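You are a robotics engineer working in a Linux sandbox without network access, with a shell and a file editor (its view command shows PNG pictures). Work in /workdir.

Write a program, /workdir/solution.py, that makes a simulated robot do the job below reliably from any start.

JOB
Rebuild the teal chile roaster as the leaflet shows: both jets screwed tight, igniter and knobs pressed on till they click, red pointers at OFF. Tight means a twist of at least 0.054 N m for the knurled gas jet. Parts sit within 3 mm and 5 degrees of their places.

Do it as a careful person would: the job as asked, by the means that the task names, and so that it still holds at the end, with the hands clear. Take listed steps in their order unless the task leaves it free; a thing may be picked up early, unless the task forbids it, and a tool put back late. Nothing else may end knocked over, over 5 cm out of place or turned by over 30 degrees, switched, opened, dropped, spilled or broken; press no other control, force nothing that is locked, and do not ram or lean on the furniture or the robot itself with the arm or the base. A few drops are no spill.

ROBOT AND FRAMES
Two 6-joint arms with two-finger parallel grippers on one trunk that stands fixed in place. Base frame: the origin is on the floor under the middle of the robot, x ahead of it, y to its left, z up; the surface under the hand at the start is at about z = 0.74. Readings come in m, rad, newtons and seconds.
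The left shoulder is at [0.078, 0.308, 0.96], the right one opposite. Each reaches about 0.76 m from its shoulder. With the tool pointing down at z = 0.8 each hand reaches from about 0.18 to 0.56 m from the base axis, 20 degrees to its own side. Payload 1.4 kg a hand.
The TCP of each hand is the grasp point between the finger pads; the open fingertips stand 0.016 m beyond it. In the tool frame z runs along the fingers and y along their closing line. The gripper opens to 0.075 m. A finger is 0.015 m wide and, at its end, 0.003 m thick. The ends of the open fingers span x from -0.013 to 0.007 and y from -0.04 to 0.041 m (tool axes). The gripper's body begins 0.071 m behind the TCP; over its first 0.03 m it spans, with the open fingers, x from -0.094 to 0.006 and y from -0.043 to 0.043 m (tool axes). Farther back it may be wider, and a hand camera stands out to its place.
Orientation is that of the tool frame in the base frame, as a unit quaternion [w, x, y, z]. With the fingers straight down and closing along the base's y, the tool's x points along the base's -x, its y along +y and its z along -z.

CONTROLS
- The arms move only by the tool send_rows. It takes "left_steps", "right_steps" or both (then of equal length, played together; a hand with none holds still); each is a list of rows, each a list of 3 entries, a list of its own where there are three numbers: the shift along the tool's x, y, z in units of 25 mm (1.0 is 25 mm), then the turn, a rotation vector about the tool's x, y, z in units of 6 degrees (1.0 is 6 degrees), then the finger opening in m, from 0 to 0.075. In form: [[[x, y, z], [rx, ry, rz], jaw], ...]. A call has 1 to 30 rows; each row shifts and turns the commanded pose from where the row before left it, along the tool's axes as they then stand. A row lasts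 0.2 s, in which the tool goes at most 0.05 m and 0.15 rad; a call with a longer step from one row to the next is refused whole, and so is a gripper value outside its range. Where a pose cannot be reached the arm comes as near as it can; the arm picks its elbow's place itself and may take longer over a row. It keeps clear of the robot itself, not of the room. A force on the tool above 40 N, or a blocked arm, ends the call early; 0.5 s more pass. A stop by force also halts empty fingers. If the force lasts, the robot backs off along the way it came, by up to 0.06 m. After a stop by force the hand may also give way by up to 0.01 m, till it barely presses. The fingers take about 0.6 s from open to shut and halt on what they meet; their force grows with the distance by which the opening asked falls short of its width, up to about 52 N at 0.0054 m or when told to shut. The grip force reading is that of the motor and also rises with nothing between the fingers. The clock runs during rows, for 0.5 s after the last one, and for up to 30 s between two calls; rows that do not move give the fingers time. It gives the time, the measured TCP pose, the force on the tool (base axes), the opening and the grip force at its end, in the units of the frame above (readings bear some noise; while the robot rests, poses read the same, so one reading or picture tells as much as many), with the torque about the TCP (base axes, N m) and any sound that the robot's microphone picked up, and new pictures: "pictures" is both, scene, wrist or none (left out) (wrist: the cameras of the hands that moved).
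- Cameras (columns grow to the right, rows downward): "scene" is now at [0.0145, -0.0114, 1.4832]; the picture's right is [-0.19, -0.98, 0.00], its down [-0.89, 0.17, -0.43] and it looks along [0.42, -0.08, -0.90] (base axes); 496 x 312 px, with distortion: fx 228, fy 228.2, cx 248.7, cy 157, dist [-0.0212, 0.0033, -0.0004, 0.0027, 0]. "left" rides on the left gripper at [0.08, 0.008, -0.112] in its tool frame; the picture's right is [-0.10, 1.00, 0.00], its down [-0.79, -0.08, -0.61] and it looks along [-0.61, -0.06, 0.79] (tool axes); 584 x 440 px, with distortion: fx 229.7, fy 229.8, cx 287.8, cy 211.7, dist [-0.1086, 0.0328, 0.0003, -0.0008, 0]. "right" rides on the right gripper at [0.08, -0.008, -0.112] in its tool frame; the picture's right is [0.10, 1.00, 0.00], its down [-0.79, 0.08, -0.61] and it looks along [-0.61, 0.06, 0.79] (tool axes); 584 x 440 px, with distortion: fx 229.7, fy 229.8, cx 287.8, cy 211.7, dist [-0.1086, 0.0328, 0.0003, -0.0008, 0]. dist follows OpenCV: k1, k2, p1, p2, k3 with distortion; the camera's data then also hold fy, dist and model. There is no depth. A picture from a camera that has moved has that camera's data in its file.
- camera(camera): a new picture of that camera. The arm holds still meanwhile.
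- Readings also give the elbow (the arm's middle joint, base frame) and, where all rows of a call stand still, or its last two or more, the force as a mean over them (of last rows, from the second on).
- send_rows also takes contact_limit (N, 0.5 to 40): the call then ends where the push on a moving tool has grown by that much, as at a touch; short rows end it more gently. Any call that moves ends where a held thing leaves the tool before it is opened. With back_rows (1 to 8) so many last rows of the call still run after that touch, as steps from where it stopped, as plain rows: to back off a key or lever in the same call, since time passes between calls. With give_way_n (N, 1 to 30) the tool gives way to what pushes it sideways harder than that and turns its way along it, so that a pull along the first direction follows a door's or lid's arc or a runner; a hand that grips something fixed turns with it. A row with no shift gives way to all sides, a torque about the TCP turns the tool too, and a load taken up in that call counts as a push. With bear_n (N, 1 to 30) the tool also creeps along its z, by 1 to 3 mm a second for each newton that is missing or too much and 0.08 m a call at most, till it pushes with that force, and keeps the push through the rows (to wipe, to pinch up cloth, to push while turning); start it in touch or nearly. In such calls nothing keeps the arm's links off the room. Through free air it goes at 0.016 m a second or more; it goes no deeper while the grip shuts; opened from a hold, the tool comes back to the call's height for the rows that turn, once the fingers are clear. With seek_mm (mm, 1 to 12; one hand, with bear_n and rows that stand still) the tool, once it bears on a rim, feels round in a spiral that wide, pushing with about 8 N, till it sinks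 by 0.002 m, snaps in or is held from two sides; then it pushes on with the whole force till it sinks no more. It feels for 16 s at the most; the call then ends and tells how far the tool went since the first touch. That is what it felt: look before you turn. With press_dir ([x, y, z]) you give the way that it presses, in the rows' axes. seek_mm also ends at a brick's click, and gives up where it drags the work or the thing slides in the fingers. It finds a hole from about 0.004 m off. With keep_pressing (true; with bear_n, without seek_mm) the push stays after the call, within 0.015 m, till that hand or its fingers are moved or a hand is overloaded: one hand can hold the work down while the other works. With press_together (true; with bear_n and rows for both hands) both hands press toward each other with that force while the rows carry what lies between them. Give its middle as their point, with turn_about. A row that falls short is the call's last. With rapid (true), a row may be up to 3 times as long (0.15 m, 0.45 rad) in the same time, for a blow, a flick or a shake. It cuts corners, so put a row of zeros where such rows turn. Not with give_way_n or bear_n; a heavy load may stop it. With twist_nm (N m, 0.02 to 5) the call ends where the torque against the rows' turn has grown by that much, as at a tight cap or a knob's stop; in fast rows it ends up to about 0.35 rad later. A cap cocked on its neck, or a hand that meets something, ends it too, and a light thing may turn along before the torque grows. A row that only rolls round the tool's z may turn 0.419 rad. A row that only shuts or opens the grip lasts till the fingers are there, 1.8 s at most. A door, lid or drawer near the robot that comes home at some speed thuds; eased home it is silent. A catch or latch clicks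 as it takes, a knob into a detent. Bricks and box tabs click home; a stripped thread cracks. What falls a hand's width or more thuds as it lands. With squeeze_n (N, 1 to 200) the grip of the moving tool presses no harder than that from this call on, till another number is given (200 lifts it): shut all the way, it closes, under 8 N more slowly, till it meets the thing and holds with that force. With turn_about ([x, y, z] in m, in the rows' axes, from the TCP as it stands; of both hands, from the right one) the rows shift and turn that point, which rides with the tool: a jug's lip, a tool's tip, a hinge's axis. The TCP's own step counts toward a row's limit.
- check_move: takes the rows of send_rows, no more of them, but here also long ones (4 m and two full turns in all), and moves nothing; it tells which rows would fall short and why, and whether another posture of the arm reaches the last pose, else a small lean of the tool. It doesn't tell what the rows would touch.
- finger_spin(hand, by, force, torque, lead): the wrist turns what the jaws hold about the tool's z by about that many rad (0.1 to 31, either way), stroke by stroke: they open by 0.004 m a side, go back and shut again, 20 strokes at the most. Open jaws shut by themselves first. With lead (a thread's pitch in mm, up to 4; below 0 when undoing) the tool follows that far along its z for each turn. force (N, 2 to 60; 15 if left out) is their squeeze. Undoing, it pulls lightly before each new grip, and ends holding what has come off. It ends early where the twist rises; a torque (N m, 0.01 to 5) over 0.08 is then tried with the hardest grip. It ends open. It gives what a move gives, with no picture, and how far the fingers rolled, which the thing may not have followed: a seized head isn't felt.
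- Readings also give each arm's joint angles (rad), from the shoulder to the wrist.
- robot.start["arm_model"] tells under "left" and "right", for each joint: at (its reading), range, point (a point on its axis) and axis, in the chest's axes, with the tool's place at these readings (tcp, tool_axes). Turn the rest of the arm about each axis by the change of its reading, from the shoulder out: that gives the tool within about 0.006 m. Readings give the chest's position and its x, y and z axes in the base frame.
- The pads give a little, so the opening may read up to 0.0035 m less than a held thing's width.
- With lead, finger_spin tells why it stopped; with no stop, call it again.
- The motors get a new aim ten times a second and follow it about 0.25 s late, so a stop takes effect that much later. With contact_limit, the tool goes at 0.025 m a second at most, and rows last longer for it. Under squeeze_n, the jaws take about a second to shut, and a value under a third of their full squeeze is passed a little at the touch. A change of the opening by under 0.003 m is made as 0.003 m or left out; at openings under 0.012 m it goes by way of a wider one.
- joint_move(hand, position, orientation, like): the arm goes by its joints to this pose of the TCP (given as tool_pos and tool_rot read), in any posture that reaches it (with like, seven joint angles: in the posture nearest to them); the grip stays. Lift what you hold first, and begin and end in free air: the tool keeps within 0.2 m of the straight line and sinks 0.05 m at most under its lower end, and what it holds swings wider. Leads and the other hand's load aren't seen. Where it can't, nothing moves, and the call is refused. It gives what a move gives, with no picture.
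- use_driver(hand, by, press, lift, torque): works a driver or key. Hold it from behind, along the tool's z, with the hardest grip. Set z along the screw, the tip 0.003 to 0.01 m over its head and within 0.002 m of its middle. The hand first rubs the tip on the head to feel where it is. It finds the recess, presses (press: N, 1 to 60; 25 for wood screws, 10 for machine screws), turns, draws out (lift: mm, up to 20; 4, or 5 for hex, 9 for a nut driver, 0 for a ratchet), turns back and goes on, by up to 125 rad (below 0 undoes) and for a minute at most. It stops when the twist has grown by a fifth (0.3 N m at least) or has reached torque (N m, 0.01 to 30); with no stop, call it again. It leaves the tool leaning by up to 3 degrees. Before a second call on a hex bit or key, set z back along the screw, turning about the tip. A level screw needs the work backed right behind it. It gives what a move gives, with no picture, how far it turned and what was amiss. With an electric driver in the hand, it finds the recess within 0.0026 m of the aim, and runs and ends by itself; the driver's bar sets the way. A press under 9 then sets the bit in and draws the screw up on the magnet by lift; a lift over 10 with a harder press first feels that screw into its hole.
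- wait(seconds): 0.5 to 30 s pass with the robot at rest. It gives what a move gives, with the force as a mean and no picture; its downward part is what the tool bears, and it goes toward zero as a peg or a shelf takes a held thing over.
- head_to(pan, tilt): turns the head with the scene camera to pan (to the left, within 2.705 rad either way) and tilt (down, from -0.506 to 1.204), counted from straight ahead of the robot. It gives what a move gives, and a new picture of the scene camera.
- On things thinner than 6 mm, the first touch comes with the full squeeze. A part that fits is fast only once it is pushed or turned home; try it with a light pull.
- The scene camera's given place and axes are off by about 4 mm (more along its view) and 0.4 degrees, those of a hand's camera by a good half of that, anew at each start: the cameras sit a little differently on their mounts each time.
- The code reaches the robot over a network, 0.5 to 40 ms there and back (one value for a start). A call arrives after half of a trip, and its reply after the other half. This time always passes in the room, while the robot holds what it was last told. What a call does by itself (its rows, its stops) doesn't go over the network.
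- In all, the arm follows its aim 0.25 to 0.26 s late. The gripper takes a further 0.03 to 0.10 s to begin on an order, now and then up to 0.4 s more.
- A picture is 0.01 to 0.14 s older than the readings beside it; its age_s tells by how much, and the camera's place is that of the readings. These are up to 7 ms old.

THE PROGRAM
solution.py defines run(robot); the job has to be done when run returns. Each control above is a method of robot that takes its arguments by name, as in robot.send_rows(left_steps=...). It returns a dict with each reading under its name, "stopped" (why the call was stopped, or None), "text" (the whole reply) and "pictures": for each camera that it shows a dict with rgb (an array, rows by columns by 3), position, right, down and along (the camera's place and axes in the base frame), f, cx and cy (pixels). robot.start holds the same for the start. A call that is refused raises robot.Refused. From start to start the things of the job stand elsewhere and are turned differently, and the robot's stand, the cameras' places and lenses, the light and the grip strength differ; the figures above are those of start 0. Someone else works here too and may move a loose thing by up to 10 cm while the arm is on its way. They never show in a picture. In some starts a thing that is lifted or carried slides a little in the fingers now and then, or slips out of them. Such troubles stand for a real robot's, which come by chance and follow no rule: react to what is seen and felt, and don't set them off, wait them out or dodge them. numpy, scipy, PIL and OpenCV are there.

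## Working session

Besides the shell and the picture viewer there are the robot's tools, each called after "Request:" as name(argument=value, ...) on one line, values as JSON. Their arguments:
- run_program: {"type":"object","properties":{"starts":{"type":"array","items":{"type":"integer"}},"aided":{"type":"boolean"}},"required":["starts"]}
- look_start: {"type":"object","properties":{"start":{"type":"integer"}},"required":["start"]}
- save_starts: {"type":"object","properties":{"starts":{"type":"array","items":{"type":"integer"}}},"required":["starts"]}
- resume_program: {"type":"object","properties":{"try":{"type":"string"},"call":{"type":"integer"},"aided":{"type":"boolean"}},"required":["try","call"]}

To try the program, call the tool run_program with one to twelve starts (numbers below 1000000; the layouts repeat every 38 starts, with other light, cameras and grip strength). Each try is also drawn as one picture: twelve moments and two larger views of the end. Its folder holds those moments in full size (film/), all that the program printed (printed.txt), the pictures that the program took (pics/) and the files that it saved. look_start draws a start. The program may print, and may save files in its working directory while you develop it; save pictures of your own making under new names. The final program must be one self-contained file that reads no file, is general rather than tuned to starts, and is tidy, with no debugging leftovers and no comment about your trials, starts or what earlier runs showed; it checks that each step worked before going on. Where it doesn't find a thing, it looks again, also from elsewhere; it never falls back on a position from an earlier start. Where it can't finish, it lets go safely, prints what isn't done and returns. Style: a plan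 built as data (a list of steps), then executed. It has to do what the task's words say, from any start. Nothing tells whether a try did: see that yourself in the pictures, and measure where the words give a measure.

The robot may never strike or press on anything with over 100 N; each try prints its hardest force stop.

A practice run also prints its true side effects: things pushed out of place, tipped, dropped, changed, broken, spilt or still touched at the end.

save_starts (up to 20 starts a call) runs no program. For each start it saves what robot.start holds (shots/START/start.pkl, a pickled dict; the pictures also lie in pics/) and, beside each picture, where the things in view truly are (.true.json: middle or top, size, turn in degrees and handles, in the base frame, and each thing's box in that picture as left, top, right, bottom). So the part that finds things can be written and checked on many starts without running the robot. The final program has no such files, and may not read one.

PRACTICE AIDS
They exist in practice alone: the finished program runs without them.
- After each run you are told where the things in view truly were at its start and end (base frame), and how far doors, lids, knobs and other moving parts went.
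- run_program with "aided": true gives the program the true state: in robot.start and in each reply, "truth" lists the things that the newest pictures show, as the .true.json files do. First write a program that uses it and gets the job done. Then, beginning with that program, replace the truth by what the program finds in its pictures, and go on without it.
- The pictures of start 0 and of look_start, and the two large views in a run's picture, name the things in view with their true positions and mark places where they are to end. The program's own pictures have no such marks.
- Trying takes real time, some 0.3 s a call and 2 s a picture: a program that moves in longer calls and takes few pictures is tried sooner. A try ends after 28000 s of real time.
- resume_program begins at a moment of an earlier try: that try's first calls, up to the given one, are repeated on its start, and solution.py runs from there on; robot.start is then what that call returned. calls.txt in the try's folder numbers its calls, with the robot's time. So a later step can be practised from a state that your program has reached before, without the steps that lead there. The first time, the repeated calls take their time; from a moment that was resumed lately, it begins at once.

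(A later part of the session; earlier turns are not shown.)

```bash
cd /workdir; ls -la runs | tail -20; python tools/lg.py 46 '*' 0
```

```text
drwxr-xr-x   4 agent agent 4096 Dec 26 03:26 044_start21
drwxr-xr-x   4 agent agent 4096 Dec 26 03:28 044_start8
drwxr-xr-x   4 agent agent 4096 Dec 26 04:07 045_start0
drwxr-xr-x   4 agent agent 4096 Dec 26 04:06 045_start19
drwxr-xr-x   4 agent agent 4096 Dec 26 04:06 045_start22
drwxr-xr-x   4 agent agent 4096 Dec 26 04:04 045_start23
drwxr-xr-x   4 agent agent 4096 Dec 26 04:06 045_start5
drwxr-xr-x   4 agent agent 4096 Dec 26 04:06 045_start8
drwxr-xr-x   4 agent agent 4096 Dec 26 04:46 046_start0
drwxr-xr-x   4 agent agent 4096 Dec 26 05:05 046_start10
drwxr-xr-x   4 agent agent 4096 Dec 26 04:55 046_start11
drwxr-xr-x   4 agent agent 4096 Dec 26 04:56 046_start12
drwxr-xr-x   4 agent agent 4096 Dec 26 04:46 046_start19
drwxr-xr-x   4 agent agent 4096 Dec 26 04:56 046_start22
drwxr-xr-x   4 agent agent 4096 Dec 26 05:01 046_start23
drwxr-xr-x   4 agent agent 4096 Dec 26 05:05 046_start27
drwxr-xr-x   4 agent agent 4096 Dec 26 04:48 046_start29
drwxr-xr-x   4 agent agent 4096 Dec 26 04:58 046_start32
drwxr-xr-x   4 agent agent 4096 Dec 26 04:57 046_start33
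drwxr-xr-x   4 agent agent 4096 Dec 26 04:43 046_start8
##### 046_start0
#0 t0 get_bearings:
#13 t29 bring_roaster: #26<send_rows stopped in row 4 (right hand): the arm was blocked; the c> #50<send_rows stopped in row 4 (right hand): the arm was blocked; the c>
#83 t132 survey_parts:
#96 t164 left gas jet: R0 l.96 d0.2 i.98 i.74 [-0. -0. -0.3] 2.22 -0.01 T[0.8 -0.4 0. ] 0 SCREW 1105/0.12
#231 t393 right gas jet: R0 l.75 d1.2 i.98 i.87 [-0.3 -0.2 -0.1] 1.99 -0.14 T[0.1 0.8 0. ] 0 SCREW 1105/0.22
#366 t615 in the igniter: R0 l.38 d1.9 i.00 i.52 [0.6 -0.4 0.2] 1.16 0.14 T[0.9 0.6 0. ] 0 PRESS 16N
#418 t707 over the jets: L21 l.56 d-1.4 i.69 i.84 [-0.4 0.6 -0.5] 0.29 -0.52 T[-0.7 1.6 0.5] 0
#449 t768 large flame ring: L22 l.84 d-0.1 i.90 i.83 [-0.4 -0.6 0.1] 0.64 -0.03 T[-0.5 -0.4 0. ] 0
#479 t826 large flame cover: L0 l.69 d0.0 i.75 i.83 [-1.5 -1.4 -0.3] 0.51 -0.13 T[-1.4 -0.5 0. ] 0
#504 t875 small flame ring: L11 l.97 d0.1 i.87 i.86 [-0.6 0.7 0.3] 0.71 0.40 T[-0.6 0.6 0. ] 0
#532 t926 small flame cover: L435 !!#532[the small flame cover lies where no hand can take it] R25 !!#550[the fingers did not close on the part] L2 !!#560[the small flame cover is not where it was] L0 l.82 d1.6 i.75 i.67 [0.7 1.5 -1.5] 0.16 -0.27 T[0.4 1.7 0. ] 0
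#612 t1103 left pan support: R35 via l.95 d1.0 L3 l.94 d0.3 i.90 i.95 [0.9 0.4 -1.9] 0.32 0.28 T[0.7 -1. -0.5] 0
#680 t1244 right pan support: R7 l.80 d0.9 i.77 i.93 [0.4 0.3 -1.9] 0.69 0.07 T[-0.5 1.5 -0.5] 0
#718 t1326 left pan support: R6 l.00 d15.8 d0.3 i.61 i.81 [1.4 -1.7 1.1] 1.29 1.04 T[2.3 -1. -0.5] 0
#761 t1410 right pan support: R4 l.85 d1.0 i.79 i.83 [0.6 -0.1 -1. ] 0.34 -0.06 T[1.2 1.5 -0.5] 0
#798 t1480 the left knob: L4 l.70 d1.5 i.81 i.88 [0. -0.1 1.1] 0.54 -0.73 T[2.6 -0.7 0. ] 0 PRESS 20N
#849 t1571 the right knob: L45 via l.39 d1.1 L22 l.84 d2.0 i.83 i.88 [-0.2 0.5 1.8] 1.07 0.53 T[2. 1.4 0. ] 0 PRESS 20N
#921 t1694 on the supports: R15 l.50 l.74 l.58 l.69 d0.0 i.63 i.58 [0.1 -3.5 0.2] 0.31 0.70 WRONG-False[1. -2. -0.5] 0 !!#964[the roasting screen does not sit right] R0 l.64 l.79 l.54 l.75 d0.0 i.60 i.61 [1. -3.4 0.3] 0.29 0.02 WRONG-False[2. -1.9 -0.5] 0 !!#1004[the roasting screen does not sit right] R0 l.68 l.78 l.53 l.75 d0.0 i.60 i.60 [-1.1 -1.1 0.7] 0.33 -0.12 T[-1.2 -0.3 -0.5] 0
#1046 t1944 stand_back: END t1947 real 1740 cpu 115
##### 046_start10
#0 t0 get_bearings:
#13 t29 bring_roaster: #53<send_rows stopped in row 4 (right hand): the arm was blocked; the c> #55<send_rows stopped in row 4 (right hand): the arm was blocked; the c>
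#85 t138 survey_parts:
#98 t177 left gas jet: R0 l.76 d-0.2 i.87 i.79 [-0.5 -0.1 -0.2] 3.40 0.12 T[0.6 -0.5 0. ] 0 SCREW 1097/0.22
#231 t409 right gas jet: R26 !!#241[something is in the fingers' way] R0 l.87 d-1.2 i.99 i.83 [-0.3 -0.2 -0.2] 2.32 -0.04 T[0.1 0. 0. ] 0 SCREW 1097/0.16
#380 t653 in the igniter: R367 !!#389[something is in the fingers' way] R195 !!#400[something is in the fingers' way] R365 R65 !!#425[the fingers did not close on the part] R388 R104 R51 via l.77 d-1.3 R24 l.32 d-0.5 i.97 i.46 [0.5 -0.8 -0.4] 1.46 -0.21 T[1.4 0.2 0. ] 0 PRESS 20N
#525 t968 over the jets: L21 l.50 d-0.5 i.74 i.79 [-0.1 1. -0.3] 0.26 0.10 T[-0.7 0.7 0.5] 0
#554 t1024 large flame ring: L14 l.92 d0.8 i.97 i.91 [0.9 -0. -0.2] 0.67 -0.10 T[0.4 -0.2 0. ] 0
#582 t1077 large flame cover: L0 l.72 d-0.3 i.74 i.89 [0.8 -0.4 -0.4] 0.58 0.33 T[1.4 -0.2 0. ] 0
#611 t1131 small flame ring: L9 l.67 d-0.2 i.94 i.88 [0.3 1.3 0.5] 0.09 -0.03 T[0.3 0.8 0. ] 0
#638 t1182 small flame cover: R0 !!#648[the fingers did not close on the part] R33 !!#672[the fingers did not close on the part] R194 !!#704[the fingers did not close on the part] L1 !!#720[the small flame cover is not where it was] R1 !!#737[the small flame cover is not where it was] R195 !!#761[the small flame cover is not where it was] !!#761[GIVEN UP Trouble('the small flame cover is not where it was')]
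#761 t1494 stand_back:
#762 t1502 left pan support: R25 via l.92 d-0.8 L0 l.92 d1.3 i.90 i.94 [0.8 0.8 -1.9] 0.29 0.11 T[0.1 -1.4 -0.5] 0
#826 t1635 right pan support: R5 #886<send_rows left hand out of reach, approached as far as the arm can:> l.00 d0.4 i.80 i.91 [0.2 0.1 -1. ] 0.38 0.44 T[-1.9 -0. -0.5] 0
#912 t1819 left pan support: R0 l.93 d-0.4 i.72 i.92 [0.3 -0.1 0.1] 1.60 1.22 T[1.5 -0.5 -0.5] 0
#948 t1890 right pan support: R0 #966<send_rows left hand out of reach, approached as far as the arm can:> l.00 d17.0 d16.8 d1.1 i.80 i.90 [0.4 0.1 -1.1] 0.18 0.21 T[0.5 1. -0.5] 0
#1002 t1990 the left knob: L9 l.85 d1.8 i.75 i.87 [-0.3 -0.2 1. ] 0.75 -0.17 T[2.2 -0. 0. ] 0 PRESS #1046<send_rows left hand out of reach, approached as far as the arm can:> #1049<send_rows left hand out of reach, approached as far as the arm can:> #1052<send_rows left hand out of reach, approached as far as the arm can:> #1055<send_rows left hand out of reach, approached as far as the arm can:> #1058<send_rows left hand out of reach, approached as far as the arm can:> #1061<send_rows left hand out of reach, approached as far as the arm can:> !!#1063[the gas knob does not click] #1077<send_rows left hand out of reach, approached as far as the arm can:> #1080<send_rows left hand out of reach, approached as far as the arm can:> #1083<send_rows left hand out of reach, approached as far as the arm can:> #1086<send_rows left hand out of reach, approached as far as the arm can:> #1089<send_rows left hand out of reach, approached as far as the arm can:> #1092<send_rows left hand out of reach, approached as far as the arm can:> !!#1094[the gas knob does not click] #1110<send_rows left hand out of reach, approached as far as the arm can:> #1113<send_rows left hand out of reach, approached as far as the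 arm can:> #1116<send_rows left hand out of reach, approached as far as the arm can:> #1119<send_rows left hand out of reach, approached as far as the arm can:> #1122<send_rows left hand out of reach, approached as far as the arm can:> #1125<send_rows left hand out of reach, approached as far as the arm can:> !!#1127[the gas knob does not click] #1143<send_rows left hand out of reach, approached as far as the arm can:> #1146<send_rows left hand out of reach, approached as far as the arm can:> #1149<send_rows left hand out of reach, approached as far as the arm can:> #1152<send_rows left hand out of reach, approached as far as the arm can:> #1155<send_rows left hand out of reach, approached as far as the arm can:> #1158<send_rows left hand out of reach, approached as far as the arm can:> !!#1160[the gas knob does not click] #1174<send_rows left hand out of reach, approached as far as the arm can:> #1177<send_rows left hand out of reach, approached as far as the arm can:> #1180<send_rows left hand out of reach, approached as far as the arm can:> #1183<send_rows left hand out of reach, approached as far as the arm can:> #1186<send_rows left hand out of reach, approached as far as the arm can:> #1189<send_rows left hand out of reach, approached as far as the arm can:> !!#1191[the gas knob does not click] #1207<send_rows left hand out of reach, approached as far as the arm can:> #1210<send_rows left hand out of reach, approached as far as the arm can:> #1213<send_rows left hand out of reach, approached as far as the arm can:> #1216<send_rows left hand out of reach, approached as far as the arm can:> #1219<send_rows left hand out of reach, approached as far as the arm can:> #1222<send_rows left hand out of reach, approached as far as the arm can:> !!#1224[the gas knob does not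 click] !!#1224[GIVEN UP Trouble('the gas knob does not click')]
#1224 t2264 stand_back:
#1225 t2268 the right knob: L10 #1226<send_rows heard: thud> l.56 d3.1 i.88 i.97 [-0.4 0.4 1.6] 0.97 1.79 T[2. 1.9 0. ] 0 PRESS #1265<send_rows left hand out of reach, approached as far as the arm can:> #1268<send_rows left hand out of reach, approached as far as the arm can:> #1271<send_rows left hand out of reach, approached as far as the arm can:> #1274<send_rows left hand out of reach, approached as far as the arm can:> #1277<send_rows left hand out of reach, approached as far as the arm can:> #1280<send_rows left hand out of reach, approached as far as the arm can:> #1283<send_rows left hand out of reach, approached as far as the arm can:> !!#1285[the gas knob does not click] #1299<send_rows left hand out of reach, approached as far as the arm can:> #1302<send_rows left hand out of reach, approached as far as the arm can:> #1305<send_rows left hand out of reach, approached as far as the arm can:> #1308<send_rows left hand out of reach, approached as far as the arm can:> #1311<send_rows left hand out of reach, approached as far as the arm can:> #1314<send_rows left hand out of reach, approached as far as the arm can:> #1317<send_rows left hand out of reach, approached as far as the arm can:> !!#1319[the gas knob does not click] #1333<send_rows left hand out of reach, approached as far as the arm can:> #1336<send_rows left hand out of reach, approached as far as the arm can:> #1339<send_rows left hand out of reach, approached as far as the arm can:> #1342<send_rows left hand out of reach, approached as far as the arm can:> #1345<send_rows left hand out of reach, approached as far as the arm can:> #1348<send_rows left hand out of reach, approached as far as the arm can:> #1351<send_rows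 left hand out of reach, approached as far as the arm can:> !!#1353[the gas knob does not click] #1367<send_rows left hand out of reach, approached as far as the arm can:> #1370<send_rows left hand out of reach, approached as far as the arm can:> #1373<send_rows left hand out of reach, approached as far as the arm can:> #1376<send_rows left hand out of reach, approached as far as the arm can:> #1379<send_rows left hand out of reach, approached as far as the arm can:> #1382<send_rows left hand out of reach, approached as far as the arm can:> #1385<send_rows left hand out of reach, approached as far as the arm can:> !!#1387[the gas knob does not click] #1399<send_rows left hand out of reach, approached as far as the arm can:> #1402<send_rows left hand out of reach, approached as far as the arm can:> #1405<send_rows left hand out of reach, approached as far as the arm can:> #1408<send_rows left hand out of reach, approached as far as the arm can:> #1411<send_rows left hand out of reach, approached as far as the arm can:> #1414<send_rows left hand out of reach, approached as far as the arm can:> #1417<send_rows left hand out of reach, approached as far as the arm can:> !!#1419[the gas knob does not click] #1432<send_rows left hand out of reach, approached as far as the arm can:> #1435<send_rows left hand out of reach, approached as far as the arm can:> #1438<send_rows left hand out of reach, approached as far as the arm can:> #1441<send_rows left hand out of reach, approached as far as the arm can:> #1444<send_rows left hand out of reach, approached as far as the arm can:> #1447<send_rows left hand out of reach, approached as far as the arm can:> #1450<send_rows left hand out of reach, approached as far as the arm can:> !!#1452[the gas knob does not click] !!#1452[GIVEN UP Trouble('the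 gas knob does not click')]
#1452 t2542 stand_back:
#1453 t2546 on the supports: R8 l.47 #1467<send_rows heard: thud> l.75 l.57 l.75 d0.0 i.56 i.54 [0.5 -1.9 0.4] 0.56 0.81 T[1.6 -1.7 -0.5] 0
#1493 t2626 stand_back: END t2630 real 2689 cpu 250
##### 046_start11
#0 t0 get_bearings:
#12 t26 bring_roaster:
#86 t128 survey_parts:
#99 t163 left gas jet: R0 !!#103[the gas jet is not where it was] R0 l.82 d6.1 d6.3 d1.6 i.93 i.71 [-0.4 -0.2 -0.3] 4.02 0.10 T[0.6 -0.5 0. ] 0 SCREW 1081/0.12
#241 t412 right gas jet: R0 l.77 d0.7 i.81 i.80 [-0.3 -0. -0.3] 2.46 0.17 T[0.1 0. 0. ] 0 SCREW 1105/0.18
#373 t629 in the igniter: R363 R2 !!#390[the igniter is not where it was] R4 !!#399[the fingers did not close on the part] R51 via l.58 d-0.0 R24 l.24 !!#439[the roaster is not where it was] l.24 d5.8 d6.2 d-0.8 i.97 i.64 [0.2 -0.6 -0.2] 0.49 0.08 T[1.4 0.2 0. ] 0 PRESS 16N
#500 t889 over the jets: L15 l.66 d-1.2 i.80 i.86 [0.7 1.3 -0.6] 0.11 -0.33 T[0.3 1.8 0.5] 0
#532 t952 large flame ring: L12 l.28 d1.9 i.92 i.85 [0. 1.6 0. ] 0.47 -0.19 T[-0.7 1.7 0. ] 0
#561 t1006 large flame cover: L0 l.68 d0.2 i.69 i.84 [-1.4 0.6 -0.4] 0.56 -0.18 T[-1.7 0.7 0. ] 0
#590 t1063 small flame ring: L2 l.84 d0.9 i.79 i.82 [1.1 1.4 0.6] 1.35 0.28 T[0.3 1.8 0. ] 0
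#621 t1125 small flame cover: L63 !!#630[something is in the fingers' way] R247 !!#644[the small flame cover lies where no hand can take it] L1 l.85 d0.5 i.60 i.67 [0.8 1.2 -1.4] 1.90 -0.05 T[0.4 0.8 0. ] 0
#688 t1277 left pan support: R30 via l.61 d3.6 L0 l.93 d16.2 d0.8 i.72 i.91 [0.7 0.3 -2. ] 0.55 0.50 T[0.1 -0.4 -0.5] 0
#759 t1429 right pan support: R5 l.76 d1.4 i.81 i.77 [0.4 -0.4 -1.3] 0.65 0.07 T[-0.9 1. -0.5] 0
#798 t1514 left pan support: R0 l.78 d2.8 i.71 i.74 [0.5 0.1 1.7] 2.73 3.89 T[1.5 -0.5 -0.5] 0
#832 t1580 right pan support: R0 l.89 d18.5 d18.4 d18.5 d18.5 d2.6 i.79 i.83 [0.6 -0.6 -1.3] 0.50 -0.11 T[1.5 1. -0.5] 0
#895 t1702 the left knob: L4 l.70 d1.4 i.77 i.80 [-0.4 0.5 1.3] 1.04 -0.10 T[2.2 -1. 0. ] 0 PRESS 20N
#943 t1784 the right knob: L9 l.60 d15.7 d16.3 d3.1 i.90 i.87 [-0.4 0.7 1.8] 1.28 -0.12 T[2.1 0.9 0. ] 0 PRESS 16N
#1002 t1888 on the supports: R16 l.55 !!#1017[the roasting screen has turned in the fingers] l.59 l.80 l.54 l.71 d0.0 i.66 i.58 [0.1 -4.7 0.8] 0.51 -0.01 WRONG-False[0.7 -3.7 -0.5] 0 !!#1050[the roasting screen does not sit right] R0 l.57 l.76 l.53 l.61 d0.0 i.64 i.57 [-2.3 -2.5 1.5] 0.69 0.11 WRONG-False[-2.4 -0.8 -0.5] 0 !!#1087[the roasting screen does not sit right] R0 l.58 l.76 l.56 l.70 d0.0 i.62 i.60 [-0.9 -3.9 1.6] 0.67 -0.14 WRONG-False[-0.4 -2.8 -0.5] 0 !!#1129[the roasting screen does not sit right] R0 l.61 l.77 l.48 l.70 d0.0 i.63 i.59 [0.1 -5.3 1.2] 0.86 -0.14 WRONG-False[-0.3 -3.8 -0.5] 0 !!#1168[the roasting screen does not sit right] R0 l.59 l.79 l.44 l.69 d0.0 i.62 i.59 [0. -4.7 1.1] 0.63 0.26 WRONG-False[0.7 -3.7 -0.5] 0 !!#1210[the roasting screen does not sit right] !!#1210[GIVEN UP Trouble('the roasting screen does not sit right')]
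< truncated lines 84-186 >
...ut of reach, approached as far as the arm can> #1065<send_rows right hand out of reach, approached as far as the arm can> #1068<send_rows right hand out of reach, approached as far as the arm can> !!#1070[the gas knob does not click] #1086<send_rows right hand out of reach, approached as far as the arm can> #1089<send_rows right hand out of reach, approached as far as the arm can> #1092<send_rows right hand out of reach, approached as far as the arm can> #1095<send_rows right hand out of reach, approached as far as the arm can> #1098<send_rows right hand out of reach, approached as far as the arm can> #1101<send_rows right hand out of reach, approached as far as the arm can> !!#1103[the gas knob does not click] #1119<send_rows right hand out of reach, approached as far as the arm can> #1122<send_rows right hand out of reach, approached as far as the arm can> #1125<send_rows right hand out of reach, approached as far as the arm can> #1128<send_rows right hand out of reach, approached as far as the arm can> #1131<send_rows right hand out of reach, approached as far as the arm can> #1134<send_rows right hand out of reach, approached as far as the arm can> !!#1136[the gas knob does not click] #1152<send_rows right hand out of reach, approached as far as the arm can> #1155<send_rows right hand out of reach, approached as far as the arm can> #1158<send_rows right hand out of reach, approached as far as the arm can> #1161<send_rows right hand out of reach, approached as far as the arm can> #1164<send_rows right hand out of reach, approached as far as the arm can> #1167<send_rows right hand out of reach, approached as far as the arm can> !!#1169[the gas knob does not click] !!#1169[GIVEN UP Trouble('the gas knob does not click')]
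#1169 t2147 stand_back:
#1171 t2156 the right knob: L4 l.67 d15.0 d15.4 d2.2 i.78 i.90 [-0.8 -0. 1.4] 0.93 0.95 T[2.1 0.9 0. ] 0 PRESS 20N
#1229 t2254 on the supports: R10 #1231<send_rows heard: thud> l.52 !!#1242[the roasting screen has turned in the fingers] l.63 l.83 l.62 l.73 d0.0 i.54 i.57 [0.2 -2.2 0.9] 0.76 0.22 WRONG-False[0.6 -1.7 -0.5] 0 !!#1275[the roasting screen does not sit right] R0 l.51 !!#1287[the roasting screen has turned in the fingers] l.59 !!#1292[the roasting screen has turned in the fingers] l.24 l.75 !!#1301[the roasting screen has turned in the fingers] l.32 l.87 !!#1310[the roasting screen has turned in the fingers] !!#1310[GIVEN UP Trouble('the roasting screen has turned in the finger]
#1310 t2410 stand_back: l.22 l.40 !!#1317[the roasting screen has turned in the fingers] l.28 l.77 #1328<send_rows stopped in row 2 (right hand): the force on the tool pass> !!#1328[the right arm stopped: stopped in row 2 (right hand): the forc] l.24 l.79 !!#1337[the roasting screen has turned in the fingers] l.36 l.44 #1347<send_rows stopped in row 9 (right hand): the force on the tool pass> !!#1347[the right arm stopped: stopped in row 9 (right hand): the forc] #1350<send_rows right hand out of reach, approached as far as the arm can> l.24 l.67 !!#1357[the roasting screen has turned in the fingers] l.08 l.22 #1367<send_rows stopped in row 13 (right hand): the force on the tool pas> !!#1367[the right arm stopped: stopped in row 13 (right hand): the for] !!#1367[STUCK Trouble('the right arm stopped: stopped in row 13 (right] END t2550 real 2621 cpu 166
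##### 046_start29
#0 t0 get_bearings:
#13 t29 bring_roaster:
#80 t122 survey_parts:
#93 t157 left gas jet: R0 !!#97[the gas jet is not where it was] R0 l.77 d0.1 i.98 i.82 [0.3 0.1 -0.5] 0.98 -0.10 T[0.1 0.1 0. ] 0 SCREW 1097/0.13
#229 t396 right gas jet: R0 l.89 d1.2 i.98 i.84 [0. -0.3 -0.4] 1.62 0.12 T[-0.3 0.4 0. ] 0 SCREW 1121/0.13
#362 t616 in the igniter: R56 via l.66 d-0.7 R24 l.34 d6.9 d7.0 d5.5 d7.2 d6.1 d7.1 d-0.2 i.98 i.53 [0.7 -0.7 -0.5] 0.88 -0.38 T[1.1 0.5 0. ] 0 PRESS 16N
#473 t846 over the jets: L16 l.63 d-0.7 i.58 i.55 [1.5 0.8 -0.8] 0.38 0.53 T[1.3 1.4 0.5] 0
#503 t904 large flame ring: L15 l.95 d-0.4 i.94 i.91 [1.3 0. 0.1] 0.53 -0.00 T[1.4 0.4 0. ] 0
#529 t953 large flame cover: L0 l.70 d1.0 i.74 i.85 [0.4 -0.1 -0.4] 0.28 0.56 T[0.4 0.3 0. ] 0
#555 t1003 small flame ring: L3 l.72 d0.3 i.90 i.83 [2.1 1.6 0.2] 0.93 0.12 WRONG-False[1.3 1.4 0. ] 0 !!#584[the small flame ring does not sit right] L2 l.81 d-0.1 i.92 i.76 [1.9 1.3 0.2] 0.88 0.15 T[1.3 1.4 0. ] 0
#616 t1117 small flame cover: L0 l.83 d-0.1 i.79 i.80 [0.9 1.8 -1.8] 2.41 0.09 T[1.4 1.4 0. ] 0
#658 t1185 left pan support: R30 via l.81 d17.0 d1.3 L0 l.90 d0.3 i.90 i.00 [0.5 1.1 -1.6] 0.54 0.16 T[-0.6 -0.6 -0.5] 0
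#729 t1337 right pan support: R5 l.82 d0.7 i.79 i.88 [-0.1 -1.3 -0.6] 0.85 -0.18 T[-0.6 1.3 -0.5] 0
#764 t1414 left pan support: R5 l.78 d17.3 d1.4 i.83 i.89 [1.5 -0.3 0.8] 0.57 -1.13 T[1.3 -0.6 -0.5] 0
#807 t1499 right pan support: R0 #821<send_rows left hand out of reach, approached as far as the arm can:> l.87 d-3.8 i.91 i.89 [0.3 -0. -1.4] 0.28 -0.09 T[0.3 1.2 -0.5] 0
#843 t1567 the left knob: L4 l.72 d1.5 i.78 i.87 [0.4 -0.1 0.8] 0.60 -0.42 T[2.8 -0.8 0. ] 0 PRESS 20N
#894 t1654 the right knob: L43 via l.64 d0.5 L19 l.86 d15.4 d15.6 d15.7 d15.6 d15.5 d15.5 d2.9 i.87 i.79 [0. 0. 1.5] 0.97 -0.01 T[2.3 1.6 0. ] 0 PRESS 16N
#1000 t1854 on the supports: R10 l.47 l.78 l.54 l.61 d0.0 i.68 i.64 [0.7 -0.8 0.1] 0.62 0.19 T[1.1 0.7 -0.5] 0
#1040 t1940 stand_back: END t1943 real 1757 cpu 98
##### 046_start32
#0 t0 get_bearings:
#14 t33 bring_roaster: #54<send_rows stopped in row 4 (left hand): the arm was blocked; the co> #55<send_rows stopped in row 13 (left hand): the arm was blocked; the c>
#91 t152 survey_parts:
#105 t190 left gas jet: R1 l.75 d1.7 i.95 i.83 [0. -0.4 -0.6] 3.51 -0.16 T[0.6 -0.2 0. ] 0 SCREW 1089/0.19
#241 t429 right gas jet: R103 R102 R102 R102 R101 R102 R101 R102 R101 R104 R101 R102 !!#376[the gas jet does not get nearer to its seat] R101 R102 !!#396[something is in the fingers' way] R101 R15 l.30 d4.0 d3.6 d3.7 !!#450[GIVEN UP Overtime()]
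#452 t853 stand_back: l.59 d-0.3
#465 t879 in the igniter: R1072 !!#468[no finger gets behind the igniter] R395 !!#473[no finger gets behind the igniter] R427 !!#478[no finger gets behind the igniter] R432 !!#483[no finger gets behind the igniter] R395 !!#488[no finger gets behind the igniter] R379 !!#493[no finger gets behind the igniter] !!#493[GIVEN UP Trouble('no finger gets behind the igniter')]
#493 t947 stand_back:
#494 t960 over the jets: L16 l.58 d0.1 i.70 i.58 [-0.3 -1.4 -0.4] 0.15 0.88 T[-0.6 -0.9 0.5] 0
#526 t1022 large flame ring: L30 l.38 d3.6 d4.6 d4.9 d5.1 d4.6 d5.3 d4.7 l.59 d2.0 i.84 i.92 [10.7 1.9 3. ] 4.76 -0.19 T[11. 2.5 4. ] 5 !!#614[the large flame ring does not sit right] L1 l.82 d-0.5 i.85 i.94 [0.9 0.1 -0.4] 0.37 -0.08 T[0.5 -0.1 0. ] 0
#643 t1252 large flame cover: L0 l.84 d-1.2 i.80 i.85 [-0.3 -0.3 -0.6] 0.29 -0.01 T[-0.4 0. 0. ] 0
#671 t1306 small flame ring: L5 !!#679[something is in the fingers' way] L632 !!#684[the small flame ring lies where no hand can take it] L590 !!#689[the small flame ring lies where no hand can take it] L561 !!#694[the small flame ring lies where no hand can take it] L664 !!#699[the small flame ring lies where no hand can take it] L758 !!#704[the small flame ring lies where no hand can take it] !!#704[GIVEN UP Trouble('the small flame ring lies where no hand can ]
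#704 t1357 stand_back:
#705 t1362 small flame cover: L0 l.82 d-1.0 i.77 i.79 [-2.3 -0.5 -2.5] 0.79 0.14 WRONG-False[-2.5 -0.7 -1. ] 0 !!#737[the small flame cover does not sit right] L0 !!#748[something is in the fingers' way] R7 !!#775[the fingers did not close on the part] L1 !!#796[the small flame cover is not where it was] R2 !!#821[the small flame cover is not where it was] R202 !!#823[the small flame cover lies where no hand can take it] !!#823[GIVEN UP Trouble('the small flame cover lies where no hand can]
#823 t1627 stand_back:
#824 t1631 left pan support: R30 via #837<send_rows left hand out of reach, approached as far as the arm can:> l.64 d1.2 L0 l.84 d0.4 i.92 i.98 [0.6 0.9 -1.1] 0.58 0.53 T[-0.2 -0.8 -0.5] 0
#893 t1773 right pan support: R2 l.94 d17.2 d17.0 d17.1 d1.0 i.96 i.96 [0.3 -1. -1.7] 0.59 0.59 T[-1.3 -0.2 -0.5] 0
#952 t1896 left pan support: R6 l.67 d7.8 i.88 i.95 [0.3 -0.2 1.3] 1.22 0.11 T[1.2 -0.8 -0.5] 0
#984 t1956 right pan support: R0 #997<send_rows left hand out of reach, approached as far as the arm can:> l.70 d1.9 i.87 i.82 [1. 0.8 -0.4] 0.75 -0.42 T[1.3 1.6 -0.5] 0
#1022 t2025 the left knob: L27 l.83 d2.4 i.79 i.83 [-0.3 -0.4 1. ] 1.27 -0.58 T[2.8 -0.4 0. ] 0 PRESS 20N
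#1069 t2103 the right knob: L28 l.63 d15.0 d15.1 d2.0 i.85 i.85 [0. 0. 1.] 0.74 -0.95 T[1.5 1.7 0. ] 0 PRESS 20N
#1137 t2225 on the supports: R7 !!#1141[the roasting screen is not where it was] R10 l.69 l.72 l.63 l.61 d0.0 i.69 i.57 [1.7 -2.2 0.8] 0.49 0.38 WRONG-False[2.6 -0.2 -0.5] 0 !!#1185[the roasting screen does not sit right] R0 l.52 !!#1198[the roasting screen has turned in the fingers] l.41 !!#1203[the roasting screen has turned in the fingers] l.37 l.79 !!#1212[the roasting screen has turned in the fingers] l.43 !!#1218[the roasting screen has turned in the fingers] !!#1218[GIVEN UP Trouble('the roasting screen has turned in the finger]
#1218 t2390 stand_back: l.37 l.80 !!#1225[the roasting screen has turned in the fingers] l.50 !!#1230[the roasting screen has turned in the fingers] l.48 !!#1235[the roasting screen has turned in the fingers] l.37 l.77 !!#1244[the roasting screen has turned in the fingers] l.44 l.58 l.24 l.39 !!#1260[the roaster is not where it was] !!#1262[no view of the place can be reached] !!#1262[STUCK Trouble('no view of the place can be reached')] END t2496 real 2410 cpu 256
##### 046_start33
#0 t0 get_bearings:
#13 t29 bring_roaster:
#59 t98 survey_parts:
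#73 t132 left gas jet: R0 l.81 d0.2 i.98 i.98 [0.2 0.1 -0.6] 2.24 0.12 T[-0.3 -0.7 0. ] 0 SCREW 1121/0.16
#212 t358 right gas jet: R0 l.83 d-0.1 i.97 i.84 [0.3 0.2 -0.2] 1.92 -0.49 T[0.9 -0.1 0. ] 0 SCREW 1113/0.13
#345 t577 in the igniter: R79 via l.83 d-0.7 R24 !!#375[the fingers did not close on the part] R16 l.00 d-0.8 i.96 i.68 [0.1 0.4 -0.6] 0.42 -0.07 T[1.4 -0.1 0. ] 0 PRESS 16N
#431 t744 over the jets: L23 l.67 d-0.4 i.60 i.80 [-0.8 1. -0.5] 0.67 0.82 T[-0.6 0.6 0.5] 0
#463 t808 large flame ring: L103 l.80 d3.6 d4.7 d3.1 d3.5 d3.1 d3.1 d3.5 l.87 d4.4 d5.8 d4.1 d5.0 d3.2 d5.5 d4.3 d5.2 d4.0 !!#608[the large flame ring does not go into its seat] l.71 d3.2 d4.8 d3.3 d4.7 d3.7 d3.7 d4.6 !!#656[GIVEN UP Overtime()]
#658 t1233 stand_back: l.77 d-0.8
#672 t1265 large flame cover: L0 l.66 d-1.8 i.80 i.83 [-0.4 -2.7 -3.2] 0.53 0.29 T[0.3 -2.4 -3. ] 0 !!#696[the large flame cover does not sit right] L0 l.59 d-2.2 i.81 i.82 [-2.7 -2.1 -2.9] 0.27 -0.03 T[-2.7 -2.3 -3. ] 0 !!#727[the large flame cover does not sit right] L0 l.69 d-1.2 i.80 i.88 [-1.5 -1.4 -3.2] 0.49 -0.10 T[-1.7 -1.3 -3. ] 0 !!#753[the large flame cover does not sit right] L0 l.69 d-2.5 i.85 i.89 [-1.5 -0.3 -3.3] 0.46 -0.08 T[-1.7 -0.3 -3. ] 0 !!#781[the large flame cover does not sit right] L0 l.72 d-2.1 i.85 i.89 [-1.8 -1.1 -3.3] 0.38 -0.07 T[-1.7 -1.3 -3. ] 0 !!#812[the large flame cover does not sit right] L0 l.71 d-2.0 i.85 i.88 [-1.7 -0.3 -3.3] 0.53 -0.01 T[-1.7 -0.3 -3. ] 0 !!#842[the large flame cover does not sit right] !!#842[GIVEN UP Trouble('the large flame cover does not sit right')]
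#842 t1566 stand_back:
#843 t1569 small flame ring: L2 l.82 d0.8 i.94 i.88 [-0.7 -0.2 -0.2] 0.66 0.25 T[-0.7 -0.4 0. ] 0
#873 t1626 small flame cover: L0 l.70 d3.3 d3.1 i.87 i.73 [0.2 0.5 -1.5] 1.50 -0.12 T[0.4 0.6 0. ] 0
#910 t1695 left pan support: R5 #923<send_rows left hand out of reach, approached as far as the arm can:> l.96 d17.3 d17.2 d17.1 d16.9 d17.3 d16.9 d16.8 #979<send_rows left hand out of reach, approached as far as the arm can:> l.70 d1.0 i.91 i.90 [0.3 -0.1 -0.9] 0.75 -0.70 T[-0.9 -0.6 -0.5] 0
#999 t1864 right pan support: R0 l.91 d16.4 d0.5 i.73 i.95 [0.4 0.4 1.7] 2.03 1.58 T[0.1 1.9 -0.5] 0
#1039 t1938 left pan support: R5 l.93 d16.7 d0.8 i.80 i.93 [2.1 1.1 -1.5] 2.18 0.42 WRONG-False[1.5 -1.6 -0.5] 0 !!#1083[the pan support does not sit right] R0 l.93 d1.3 i.88 i.88 [0.7 -1. -0.8] 1.09 -0.09 T[0.5 -1.6 -0.5] 0
#1118 t2102 right pan support: R36 via l.87 d-3.2 L0 l.93 d16.9 d1.1 i.93 i.96 [-0.2 -0.2 -2.2] 0.47 -0.03 T[1.6 0.9 -0.5] 0
#1190 t2248 the left knob: L33 l.80 d1.3 i.90 i.95 [0.1 0.2 1.2] 1.01 -1.14 T[2.1 -2. 0. ] 0 PRESS 20N
#1238 t2334 the right knob: L9 l.67 d2.3 i.78 i.92 [0.1 0.7 0.4] 0.37 -0.19 T[2.2 0. 0. ] 0 PRESS 20N
#1289 t2426 on the supports: R56 via l.61 l.64 d0.0 R18 l.36 l.42 d0.0 i.67 i.55 [1.3 -2.4 0.7] 0.39 -1.46 WRONG-False[-0.4 -3.9 -0.5] 0 !!#1350[the roasting screen does not sit right] L0 l.70 l.79 l.72 l.68 d0.0 i.68 i.58 [-1.6 -1.6 -0.5] 0.86 -0.11 T[-1.3 -0.9 -0.5] 0
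#1387 t2614 stand_back: END t2618 real 2377 cpu 116
##### 046_start8
#0 t0 get_bearings:
#12 t25 bring_roaster:
#81 t125 survey_parts:
#95 t156 left gas jet: R6 l.69 d-0.8 i.95 i.74 [0.6 -0.1 -0.3] 1.32 -0.04 T[0.7 -0.5 0. ] 0 SCREW 1121/0.14
#229 t388 right gas jet: R8 l.43 d6.0 d6.0 d1.4 i.84 i.93 [0.4 -0.1 0.2] 1.43 -0.07 T[0.2 0.9 0. ] 0 SCREW 1113/0.13
#377 t646 in the igniter: R0 !!#381[the igniter is not where it was] R0 l.36 d-1.5 i.74 i.65 [-1. -0.4 -1.6] 4.08 -0.20 T[2.2 0.4 0. ] 0 PRESS 20N
#432 t745 over the jets: L48 l.40 d-2.6 i.93 i.86 [1. 0.2 -0.9] 0.17 0.83 T[0.5 0.7 0.5] 0
#461 t803 large flame ring: L28 l.92 d0.1 i.88 i.87 [0.8 0.4 0.1] 0.48 0.06 T[0.5 0.7 0. ] 0
#490 t861 large flame cover: L0 l.76 d0.2 i.65 i.91 [-0.5 -0.1 -0.4] 0.35 0.12 T[-0.5 0.8 0. ] 0
#517 t913 small flame ring: L11 l.94 d1.2 i.89 i.96 [1.1 0.4 -0.3] 0.41 -0.16 T[0.5 0.7 0. ] 0
#546 t965 small flame cover: L9 l.00 d0.4 i.72 i.75 [1.4 0.2 -2.2] 1.74 -0.10 T[1.5 -0.4 0. ] 0
#573 t1012 left pan support: R32 via #586<send_rows left hand out of reach, approached as far as the arm can:> #590<send_rows the right forearm leant on something, up to 6 N> l.75 d-0.5 L0 l.86 d16.7 d1.1 i.82 i.92 [0.9 0.7 -2.1] 0.53 0.33 T[-0.5 -0.3 -0.5] 0
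#644 t1160 right pan support: R24 l.85 d0.3 i.59 i.93 [-0.2 -1.5 -1.1] 1.15 0.81 T[-0.6 0.6 -0.5] 0
#681 t1240 left pan support: R20 l.96 d0.8 i.74 i.72 [0.5 0.7 0.2] 2.42 4.10 T[1.3 -1.3 -0.5] 0
#716 t1307 right pan support: R4 #730<send_rows left hand out of reach, approached as far as the arm can:> #731<USED joint_move it found no way there; nothing moved> #733<USED joint_move it found no way there; nothing moved> l.76 d-0.1 i.79 i.86 [0.7 -0.3 -0.5] 0.41 -0.54 T[1.5 1.6 -0.5] 0
#755 t1378 the left knob: L5 l.79 d1.8 i.74 i.88 [-0.3 -0.2 1.4] 0.67 -0.02 T[2.4 -0.6 0. ] 0 PRESS 20N
#802 t1457 the right knob: L5 l.64 d2.5 i.83 i.88 [-0.2 0.4 1.6] 1.17 -2.29 T[1.9 1.9 0. ] 0 PRESS 20N
#848 t1534 on the supports: R17 l.73 l.72 l.73 l.63 d0.0 i.61 i.61 [-1.4 1.6 1.5] 0.66 0.04 T[-0.1 2.1 -0.5] 0
#888 t1619 stand_back: END t1624 real 1442 cpu 64
```

```bash
cd /workdir; wc -l src/*; ls tools; cat tools/dr.py; cat tools/lg.py
```

```text
    4 src/05_dev.py
   89 src/10_geometry.py
   55 src/20_arm.py
  174 src/30_solids.py
  198 src/40_vision.py
   80 src/50_roaster.py
   72 src/51_hand.py
   87 src/52_models.py
  151 src/54_parts.py
   87 src/60_calibration.py
  190 src/70_arm.py
  328 src/80_bench.py
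  114 src/82_route.py
  389 src/84_skills.py
   31 src/90_plan.py
   77 src/95_run.py
 2126 total
__pycache__
b32_1.pkl
b32_11.pkl
b32_12.pkl
b32_17.pkl
b32_4.pkl
b32_6.pkl
b32_7.pkl
b32_9.pkl
build.py
bundle.py
bundle2.py
core.py
d32.pkl
dev.py
dims.py
dr.py
dv.py
ed.py
eng.py
err1.py
err2.py
ev.py
fake.py
fing.py
geo1.pkl
geo1.py
geo2.pkl
geo2.py
hier.py
lg.py
mkset.py
mont.py
nv.py
pm.py
pr.sh
raw.py
set32.pkl
sw33_1.pkl
sw33_6.pkl
sweep.py
t_det.py
t_insp.py
t_load.py
t_over.py
t_plan.py
t_slide.py
t_watch.py
t_yaw.py
tv.py
vis.py
"""logging harness around core.run for practice runs"""
import sys; sys.path.insert(0,'/workdir/tools')
from dv import *
import dv, core, traceback
LOG=[None]; BENCH=[None]; T0=time.time()
def say(*a):
    print(f'#{REC[0].n} t{REC[0].t:.0f}',*a,file=LOG[0],flush=True)
DEADLINE=[1e9]; CAP=[None]
class Overtime(Exception): pass
class Rec2(Rec):
    def __getattr__(s,name):
        if name.startswith('_'): raise AttributeError(name)
        if name=='Refused': return s._r.Refused
        def f(**k):
            if s.t>DEADLINE[0]: DEADLINE[0]=1e9; raise Overtime()
            try: r=getattr(s._r,name)(**k)
            except s._r.Refused as e: s.n+=1; say('REFUSED',name,str(e)[:300]); raise
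            s.n+=1; s.log.append((name,{a:b for a,b in k.items() if 'steps' not in a},{a:b for a,b in r.items() if a not in('pictures','text')})); s.t=r.get('time_s',s.t)
            if r.get('truth') is not None and r.get('pictures'): s.truth=r['truth']
            extra=' | '.join(l for l in r['text'].split('\n') if l.strip() and not l.startswith(('left_','right_','chest','time_s','head pan','left joints','right joints','stops so far')))
            if extra and name not in('camera','head_to') or r.get('stopped'): say('   **',name,extra[:300])
            return r
        return f
NAMES={getattr(core,v).name:k for k,v in KINDNAMES.items()}
def middle(kind): return np.r_[((kind.surface.min(0)+kind.surface.max(0))/2)[:2],HEIGHT[kind.name]/2]
def versus(kind,pose):
    c=carry(pose,middle(kind)); ts=[t for t in REC[0].truth if t['name']==NAMES[kind.name]]
    if not ts: return ''
    t=min(ts,key=lambda t:norm(1000*np.array(t['centre'])-c)); p=1000*np.array(t['centre'])
    out='| err %s'%(c-p)
    R=[x for x in REC[0].truth if x['name']=='chile roaster']
    if R:
        R=true_roaster(R); l=carry(inv(R),p)
        if abs(l[0]+32)<150 and abs(l[1])<130: out+=' rel %s true %s'%(carry(inv(BENCH[0].roaster),c)-l,l-(0,0,middle(kind)[2]))
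    out+=' tilt %.0f'%t['tilt']
    if kind.symmetry!=ROUND: out+=' dyaw %.1f'%wrap(yaw_of(pose)-yaw_of(part_pose(t)),180)
    return out
def show(x):
    return fmt(x) if isinstance(x,np.ndarray) and x.shape==(4,4) else fmtw(x) if isinstance(x,np.ndarray) and x.shape==(6,) else '%.2f'%x if isinstance(x,float) else x
PICS={}
def keep(tag,shot,pose):
    rec=REC[0]
    if id(shot.rgb) not in PICS: PICS[id(shot.rgb)]=(shot.rgb,cv2.imencode('.jpg',shot.rgb,[cv2.IMWRITE_JPEG_QUALITY,97,cv2.IMWRITE_JPEG_SAMPLING_FACTOR,cv2.IMWRITE_JPEG_SAMPLING_FACTOR_444])[1])
    rec.notes.append(dict(tag=tag,n=rec.n,jpg=PICS[id(shot.rgb)][1],pic=dict(f=shot.focal[0],fy=shot.focal[1],cx=shot.centre[0],cy=shot.centre[1],dist=shot.dist),cam=shot.pose.copy(),
        bodies=[(shape_name(s),p) for s,p in shot.bodies],pose=pose,truth=rec.truth,roaster=BENCH[0].roaster,width=[a.width for a in BENCH[0].arms]))
    for k in list(PICS)[:-3]: del PICS[k]
def shape_name(s):
    if s is CAMERA_BODY: return 'camera'
    for m in (*KINDS,*LANDMARKS):
        if m.shape is s: return m.name
    return next(w for w in range(-5,82) if hand_shape(w) is s)
def named(n): return CAMERA_BODY if n=='camera' else hand_shape(n) if isinstance(n,int) else next(m for m in (*KINDS,*LANDMARKS) if m.name==n).shape
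def reshot(n): return Shot(dict(n['pic'],rgb=cv2.imdecode(n['jpg'],1)),n['cam'],[(named(s),p) for s,p in n['bodies']])
def _note(tag,*a):
    if len(a)>=3 and isinstance(a[2],Fit):
        shot,model,fit=a[:3]
        if fit.pose is None: return say(tag,'none')
        if tag.startswith('sight') and (fit.count<60 or (model is not ROASTER and fit.score<0.42)): return
        if tag.startswith('stock') and fit.score<0.3: return
        extra=versus(model,fit.pose) if isinstance(model,Kind) else ''
        R=[x for x in REC[0].truth if x['name']=='chile roaster']
        if model is ROASTER and R: extra='| err '+fmtw(twist(BENCH[0].roaster,true_roaster(R)))
        say(tag,*([] if tag.startswith('sight') else [fmt(fit.pose)]),'s%.2f n%d'%(fit.score,fit.count),*map(show,a[3:]),extra); keep(tag,shot,fit.pose)
    elif tag in('poised','lowered'):
        b,arm,station,x=a; say(tag,fmtw(twist(inv(b.roaster)@arm.pose@arm.held,station)),show(x),'w%.1f'%arm.width,'bend %.2f'%arm.q[2])
    else: say(tag,*map(show,a))
core.note=_note
_Bench=core.Bench
def go(robot,body=None,state=None):
    LOG[0]=open('log.txt','w')
    class B(_Bench):
        def __new__(cls,r):
            if state:
                b=pickle.load(open(glob.glob('/workdir/runs/'+state)[0],'rb')); b.robot._r=robot; REC[0]=b.robot
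            else: b=_Bench(r)
            BENCH[0]=b; return b
    REC[0]=Rec2(robot); core.Bench=B
    persist=core.persist
    def logged(bench,work,*a):
        say('=====',work.__name__,*[s.name for s in a],'real %.0f cpu %.0f'%(time.time()-T0,time.process_time())); DEADLINE[0]=REC[0].t+CAP[0] if CAP[0] else 1e9; return persist(bench,work,*a)
    core.persist=logged
    try:
        if body: body(B(REC[0]))
        else: core.run(REC[0])
    except Exception: traceback.print_exc(); traceback.print_exc(file=LOG[0])
    finally:
        say('end real %.0f cpu %.0f'%(time.time()-T0,time.process_time())); pickle.dump(REC[0].notes,open('notes.pkl','wb')); pickle.dump(REC[0].log[1:],open('log.pkl','wb'))
HEIGHT={'gas jet':16,'igniter':32,'burner body':43,'large flame ring':14,'large flame cover':12,'small flame ring':14,'small flame cover':14,'pan support':77,'gas knob':28,'roasting screen':36}
def truly(step):
    k=step.kind; m=middle(k).copy(); m[2]=HEIGHT[k.name]/2; R=[x for x in REC[0].truth if x['name']=='chile roaster']
    ts=[t for t in REC[0].truth if t['name']==NAMES[k.name]]
    if not R or not ts: return None
    offs=[(carry(inv(true_roaster(R)),1000*np.array(t['centre']))-carry(step.seat,m),t['tilt']) for t in ts]
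    return min(offs,key=lambda o:norm(o[0]))
_confirm=core.confirm
OVERRULE=[False]
def confirm2(bench,arm,step,part):
    try: _confirm(bench,arm,step,part); ok=True
    except Trouble as e: ok=False; err=e
    t=truly(step)
    if t is not None:
        good=norm(t[0][:2])<4 and abs(t[0][2])<2.5 and t[1]<5
        say('verdict',ok,good,t[0],t[1])
        if good and not ok and OVERRULE[0]:
            if part in bench.loose: bench.loose.remove(part)
            bench.fitted.append(step); return
    if not ok: raise err
core.confirm=confirm2
def steps(ks):
    def body(b):
        for work in (get_bearings,bring_roaster,Bench.survey_parts): core.persist(b,work)
        for k in ks:
            try:
                core.persist(b,seat_part,PLAN[k])
                if PLAN[k].fasten: core.persist(b,PLAN[k].fasten,PLAN[k])
            except (Trouble,Overtime) as e:
                say('TROUBLE GIVEN UP',repr(e))
                if isinstance(e,Overtime): core.recover(b,e)
                try: core.persist(b,stand_back)
                except (Trouble,Overtime) as e: say('TROUBLE STUCK',repr(e)); return
                if 2<k<8 or k<2:
                    pass
        core.persist(b,stand_back)
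    return body
import sys,glob,re
# lg.py run [start] [level] [from] [to]
run=int(sys.argv[1]); start=sys.argv[2] if len(sys.argv)>2 else '*'; level=int(sys.argv[3]) if len(sys.argv)>3 else 0
lo=int(sys.argv[4]) if len(sys.argv)>4 else 0; hi=int(sys.argv[5]) if len(sys.argv)>5 else 10**9
for f in sorted(glob.glob(f'/workdir/runs/{run:03d}_start{start}/log.txt')):
    print('#####',f.split('/')[-2]); L=open(f).read().split('\n'); row=''
    for i,l in enumerate(L):
        m=re.match(r'#(\d+) t(\d+) +(.*)',l)
        if not m:
            if l: print(l[:200])
            continue
        n,t,x=int(m[1]),m[2],m[3]
        if not lo<=n<=hi: continue
        if level>=1:
            if level==1 and (re.match(r'sight (stand|board)|stock|push|reached|station .* True',x) or (x.startswith('sight') and float(re.search(r's(\d\.\d+)',x)[1])>=0.5) or (x.startswith('screw') and 'screw' in L[i+1] and 'screw' in L[min(i+2,len(L)-1)] and 'screw' in L[min(i+3,len(L)-1)])): continue
            if level==1: x=re.sub(r'^((?:load|inspect|again) [a-z ]+?) \([^)]*\)',r'\1',x)
            print(f'#{n}',re.sub(r'  +',' ',x)[:190]); continue
        w=x.split()
        if x.startswith('====='):
            if w[1] in('screw','press'): row+=' '+w[1].upper(); continue
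            if row: print(row)
            row=f'#{n} t{t} '+(' '.join(w[-7:-4]) if w[1]=='seat_part' else w[1])+':'
        elif x.startswith('TROUBLE'): row+=f' !!#{n}[{x[8:70]}]'
        elif x.startswith('route'): row+=' %s%.0f'%(w[2][0].upper(),float(w[1]))
        elif x.startswith('station') and w[2]=='False': row+=' via'
        elif x.startswith('lowered'): row+=' d'+re.search(r'\) (\S+)',x)[1][:-1]
        elif x.startswith(('load','inspect')): row+=' '+x[0]+re.search(r' s\d?(\.\d+)',x)[1]
        elif x.startswith('verdict'): row+=(' T' if w[1]==w[2] else ' WRONG-'+w[1])+re.sub(r'\[ +','[',re.sub(r'  +',' ',x[x.index('['):]))
        elif x.startswith('confirm'): row+=' '+re.sub(r'\[ +','[',re.sub(r'  +',' ',x[8:]))
        elif x.startswith('screw') and not 'screw' in L[i+1].split()[2:3]: row+=' %.0f/%s'%(float(w[1]),w[2])
        elif x.startswith('push') and w[-1]=='1': row+=' '+w[1]+'N'
        elif x.startswith('**') and 'heard: snap' not in x or x.startswith('REFUSED'): row+=f' #{n}<{x[3:70]}>'
        elif x.startswith('end'): row+=f' END t{t} '+x[4:]
    if row: print(row)
```

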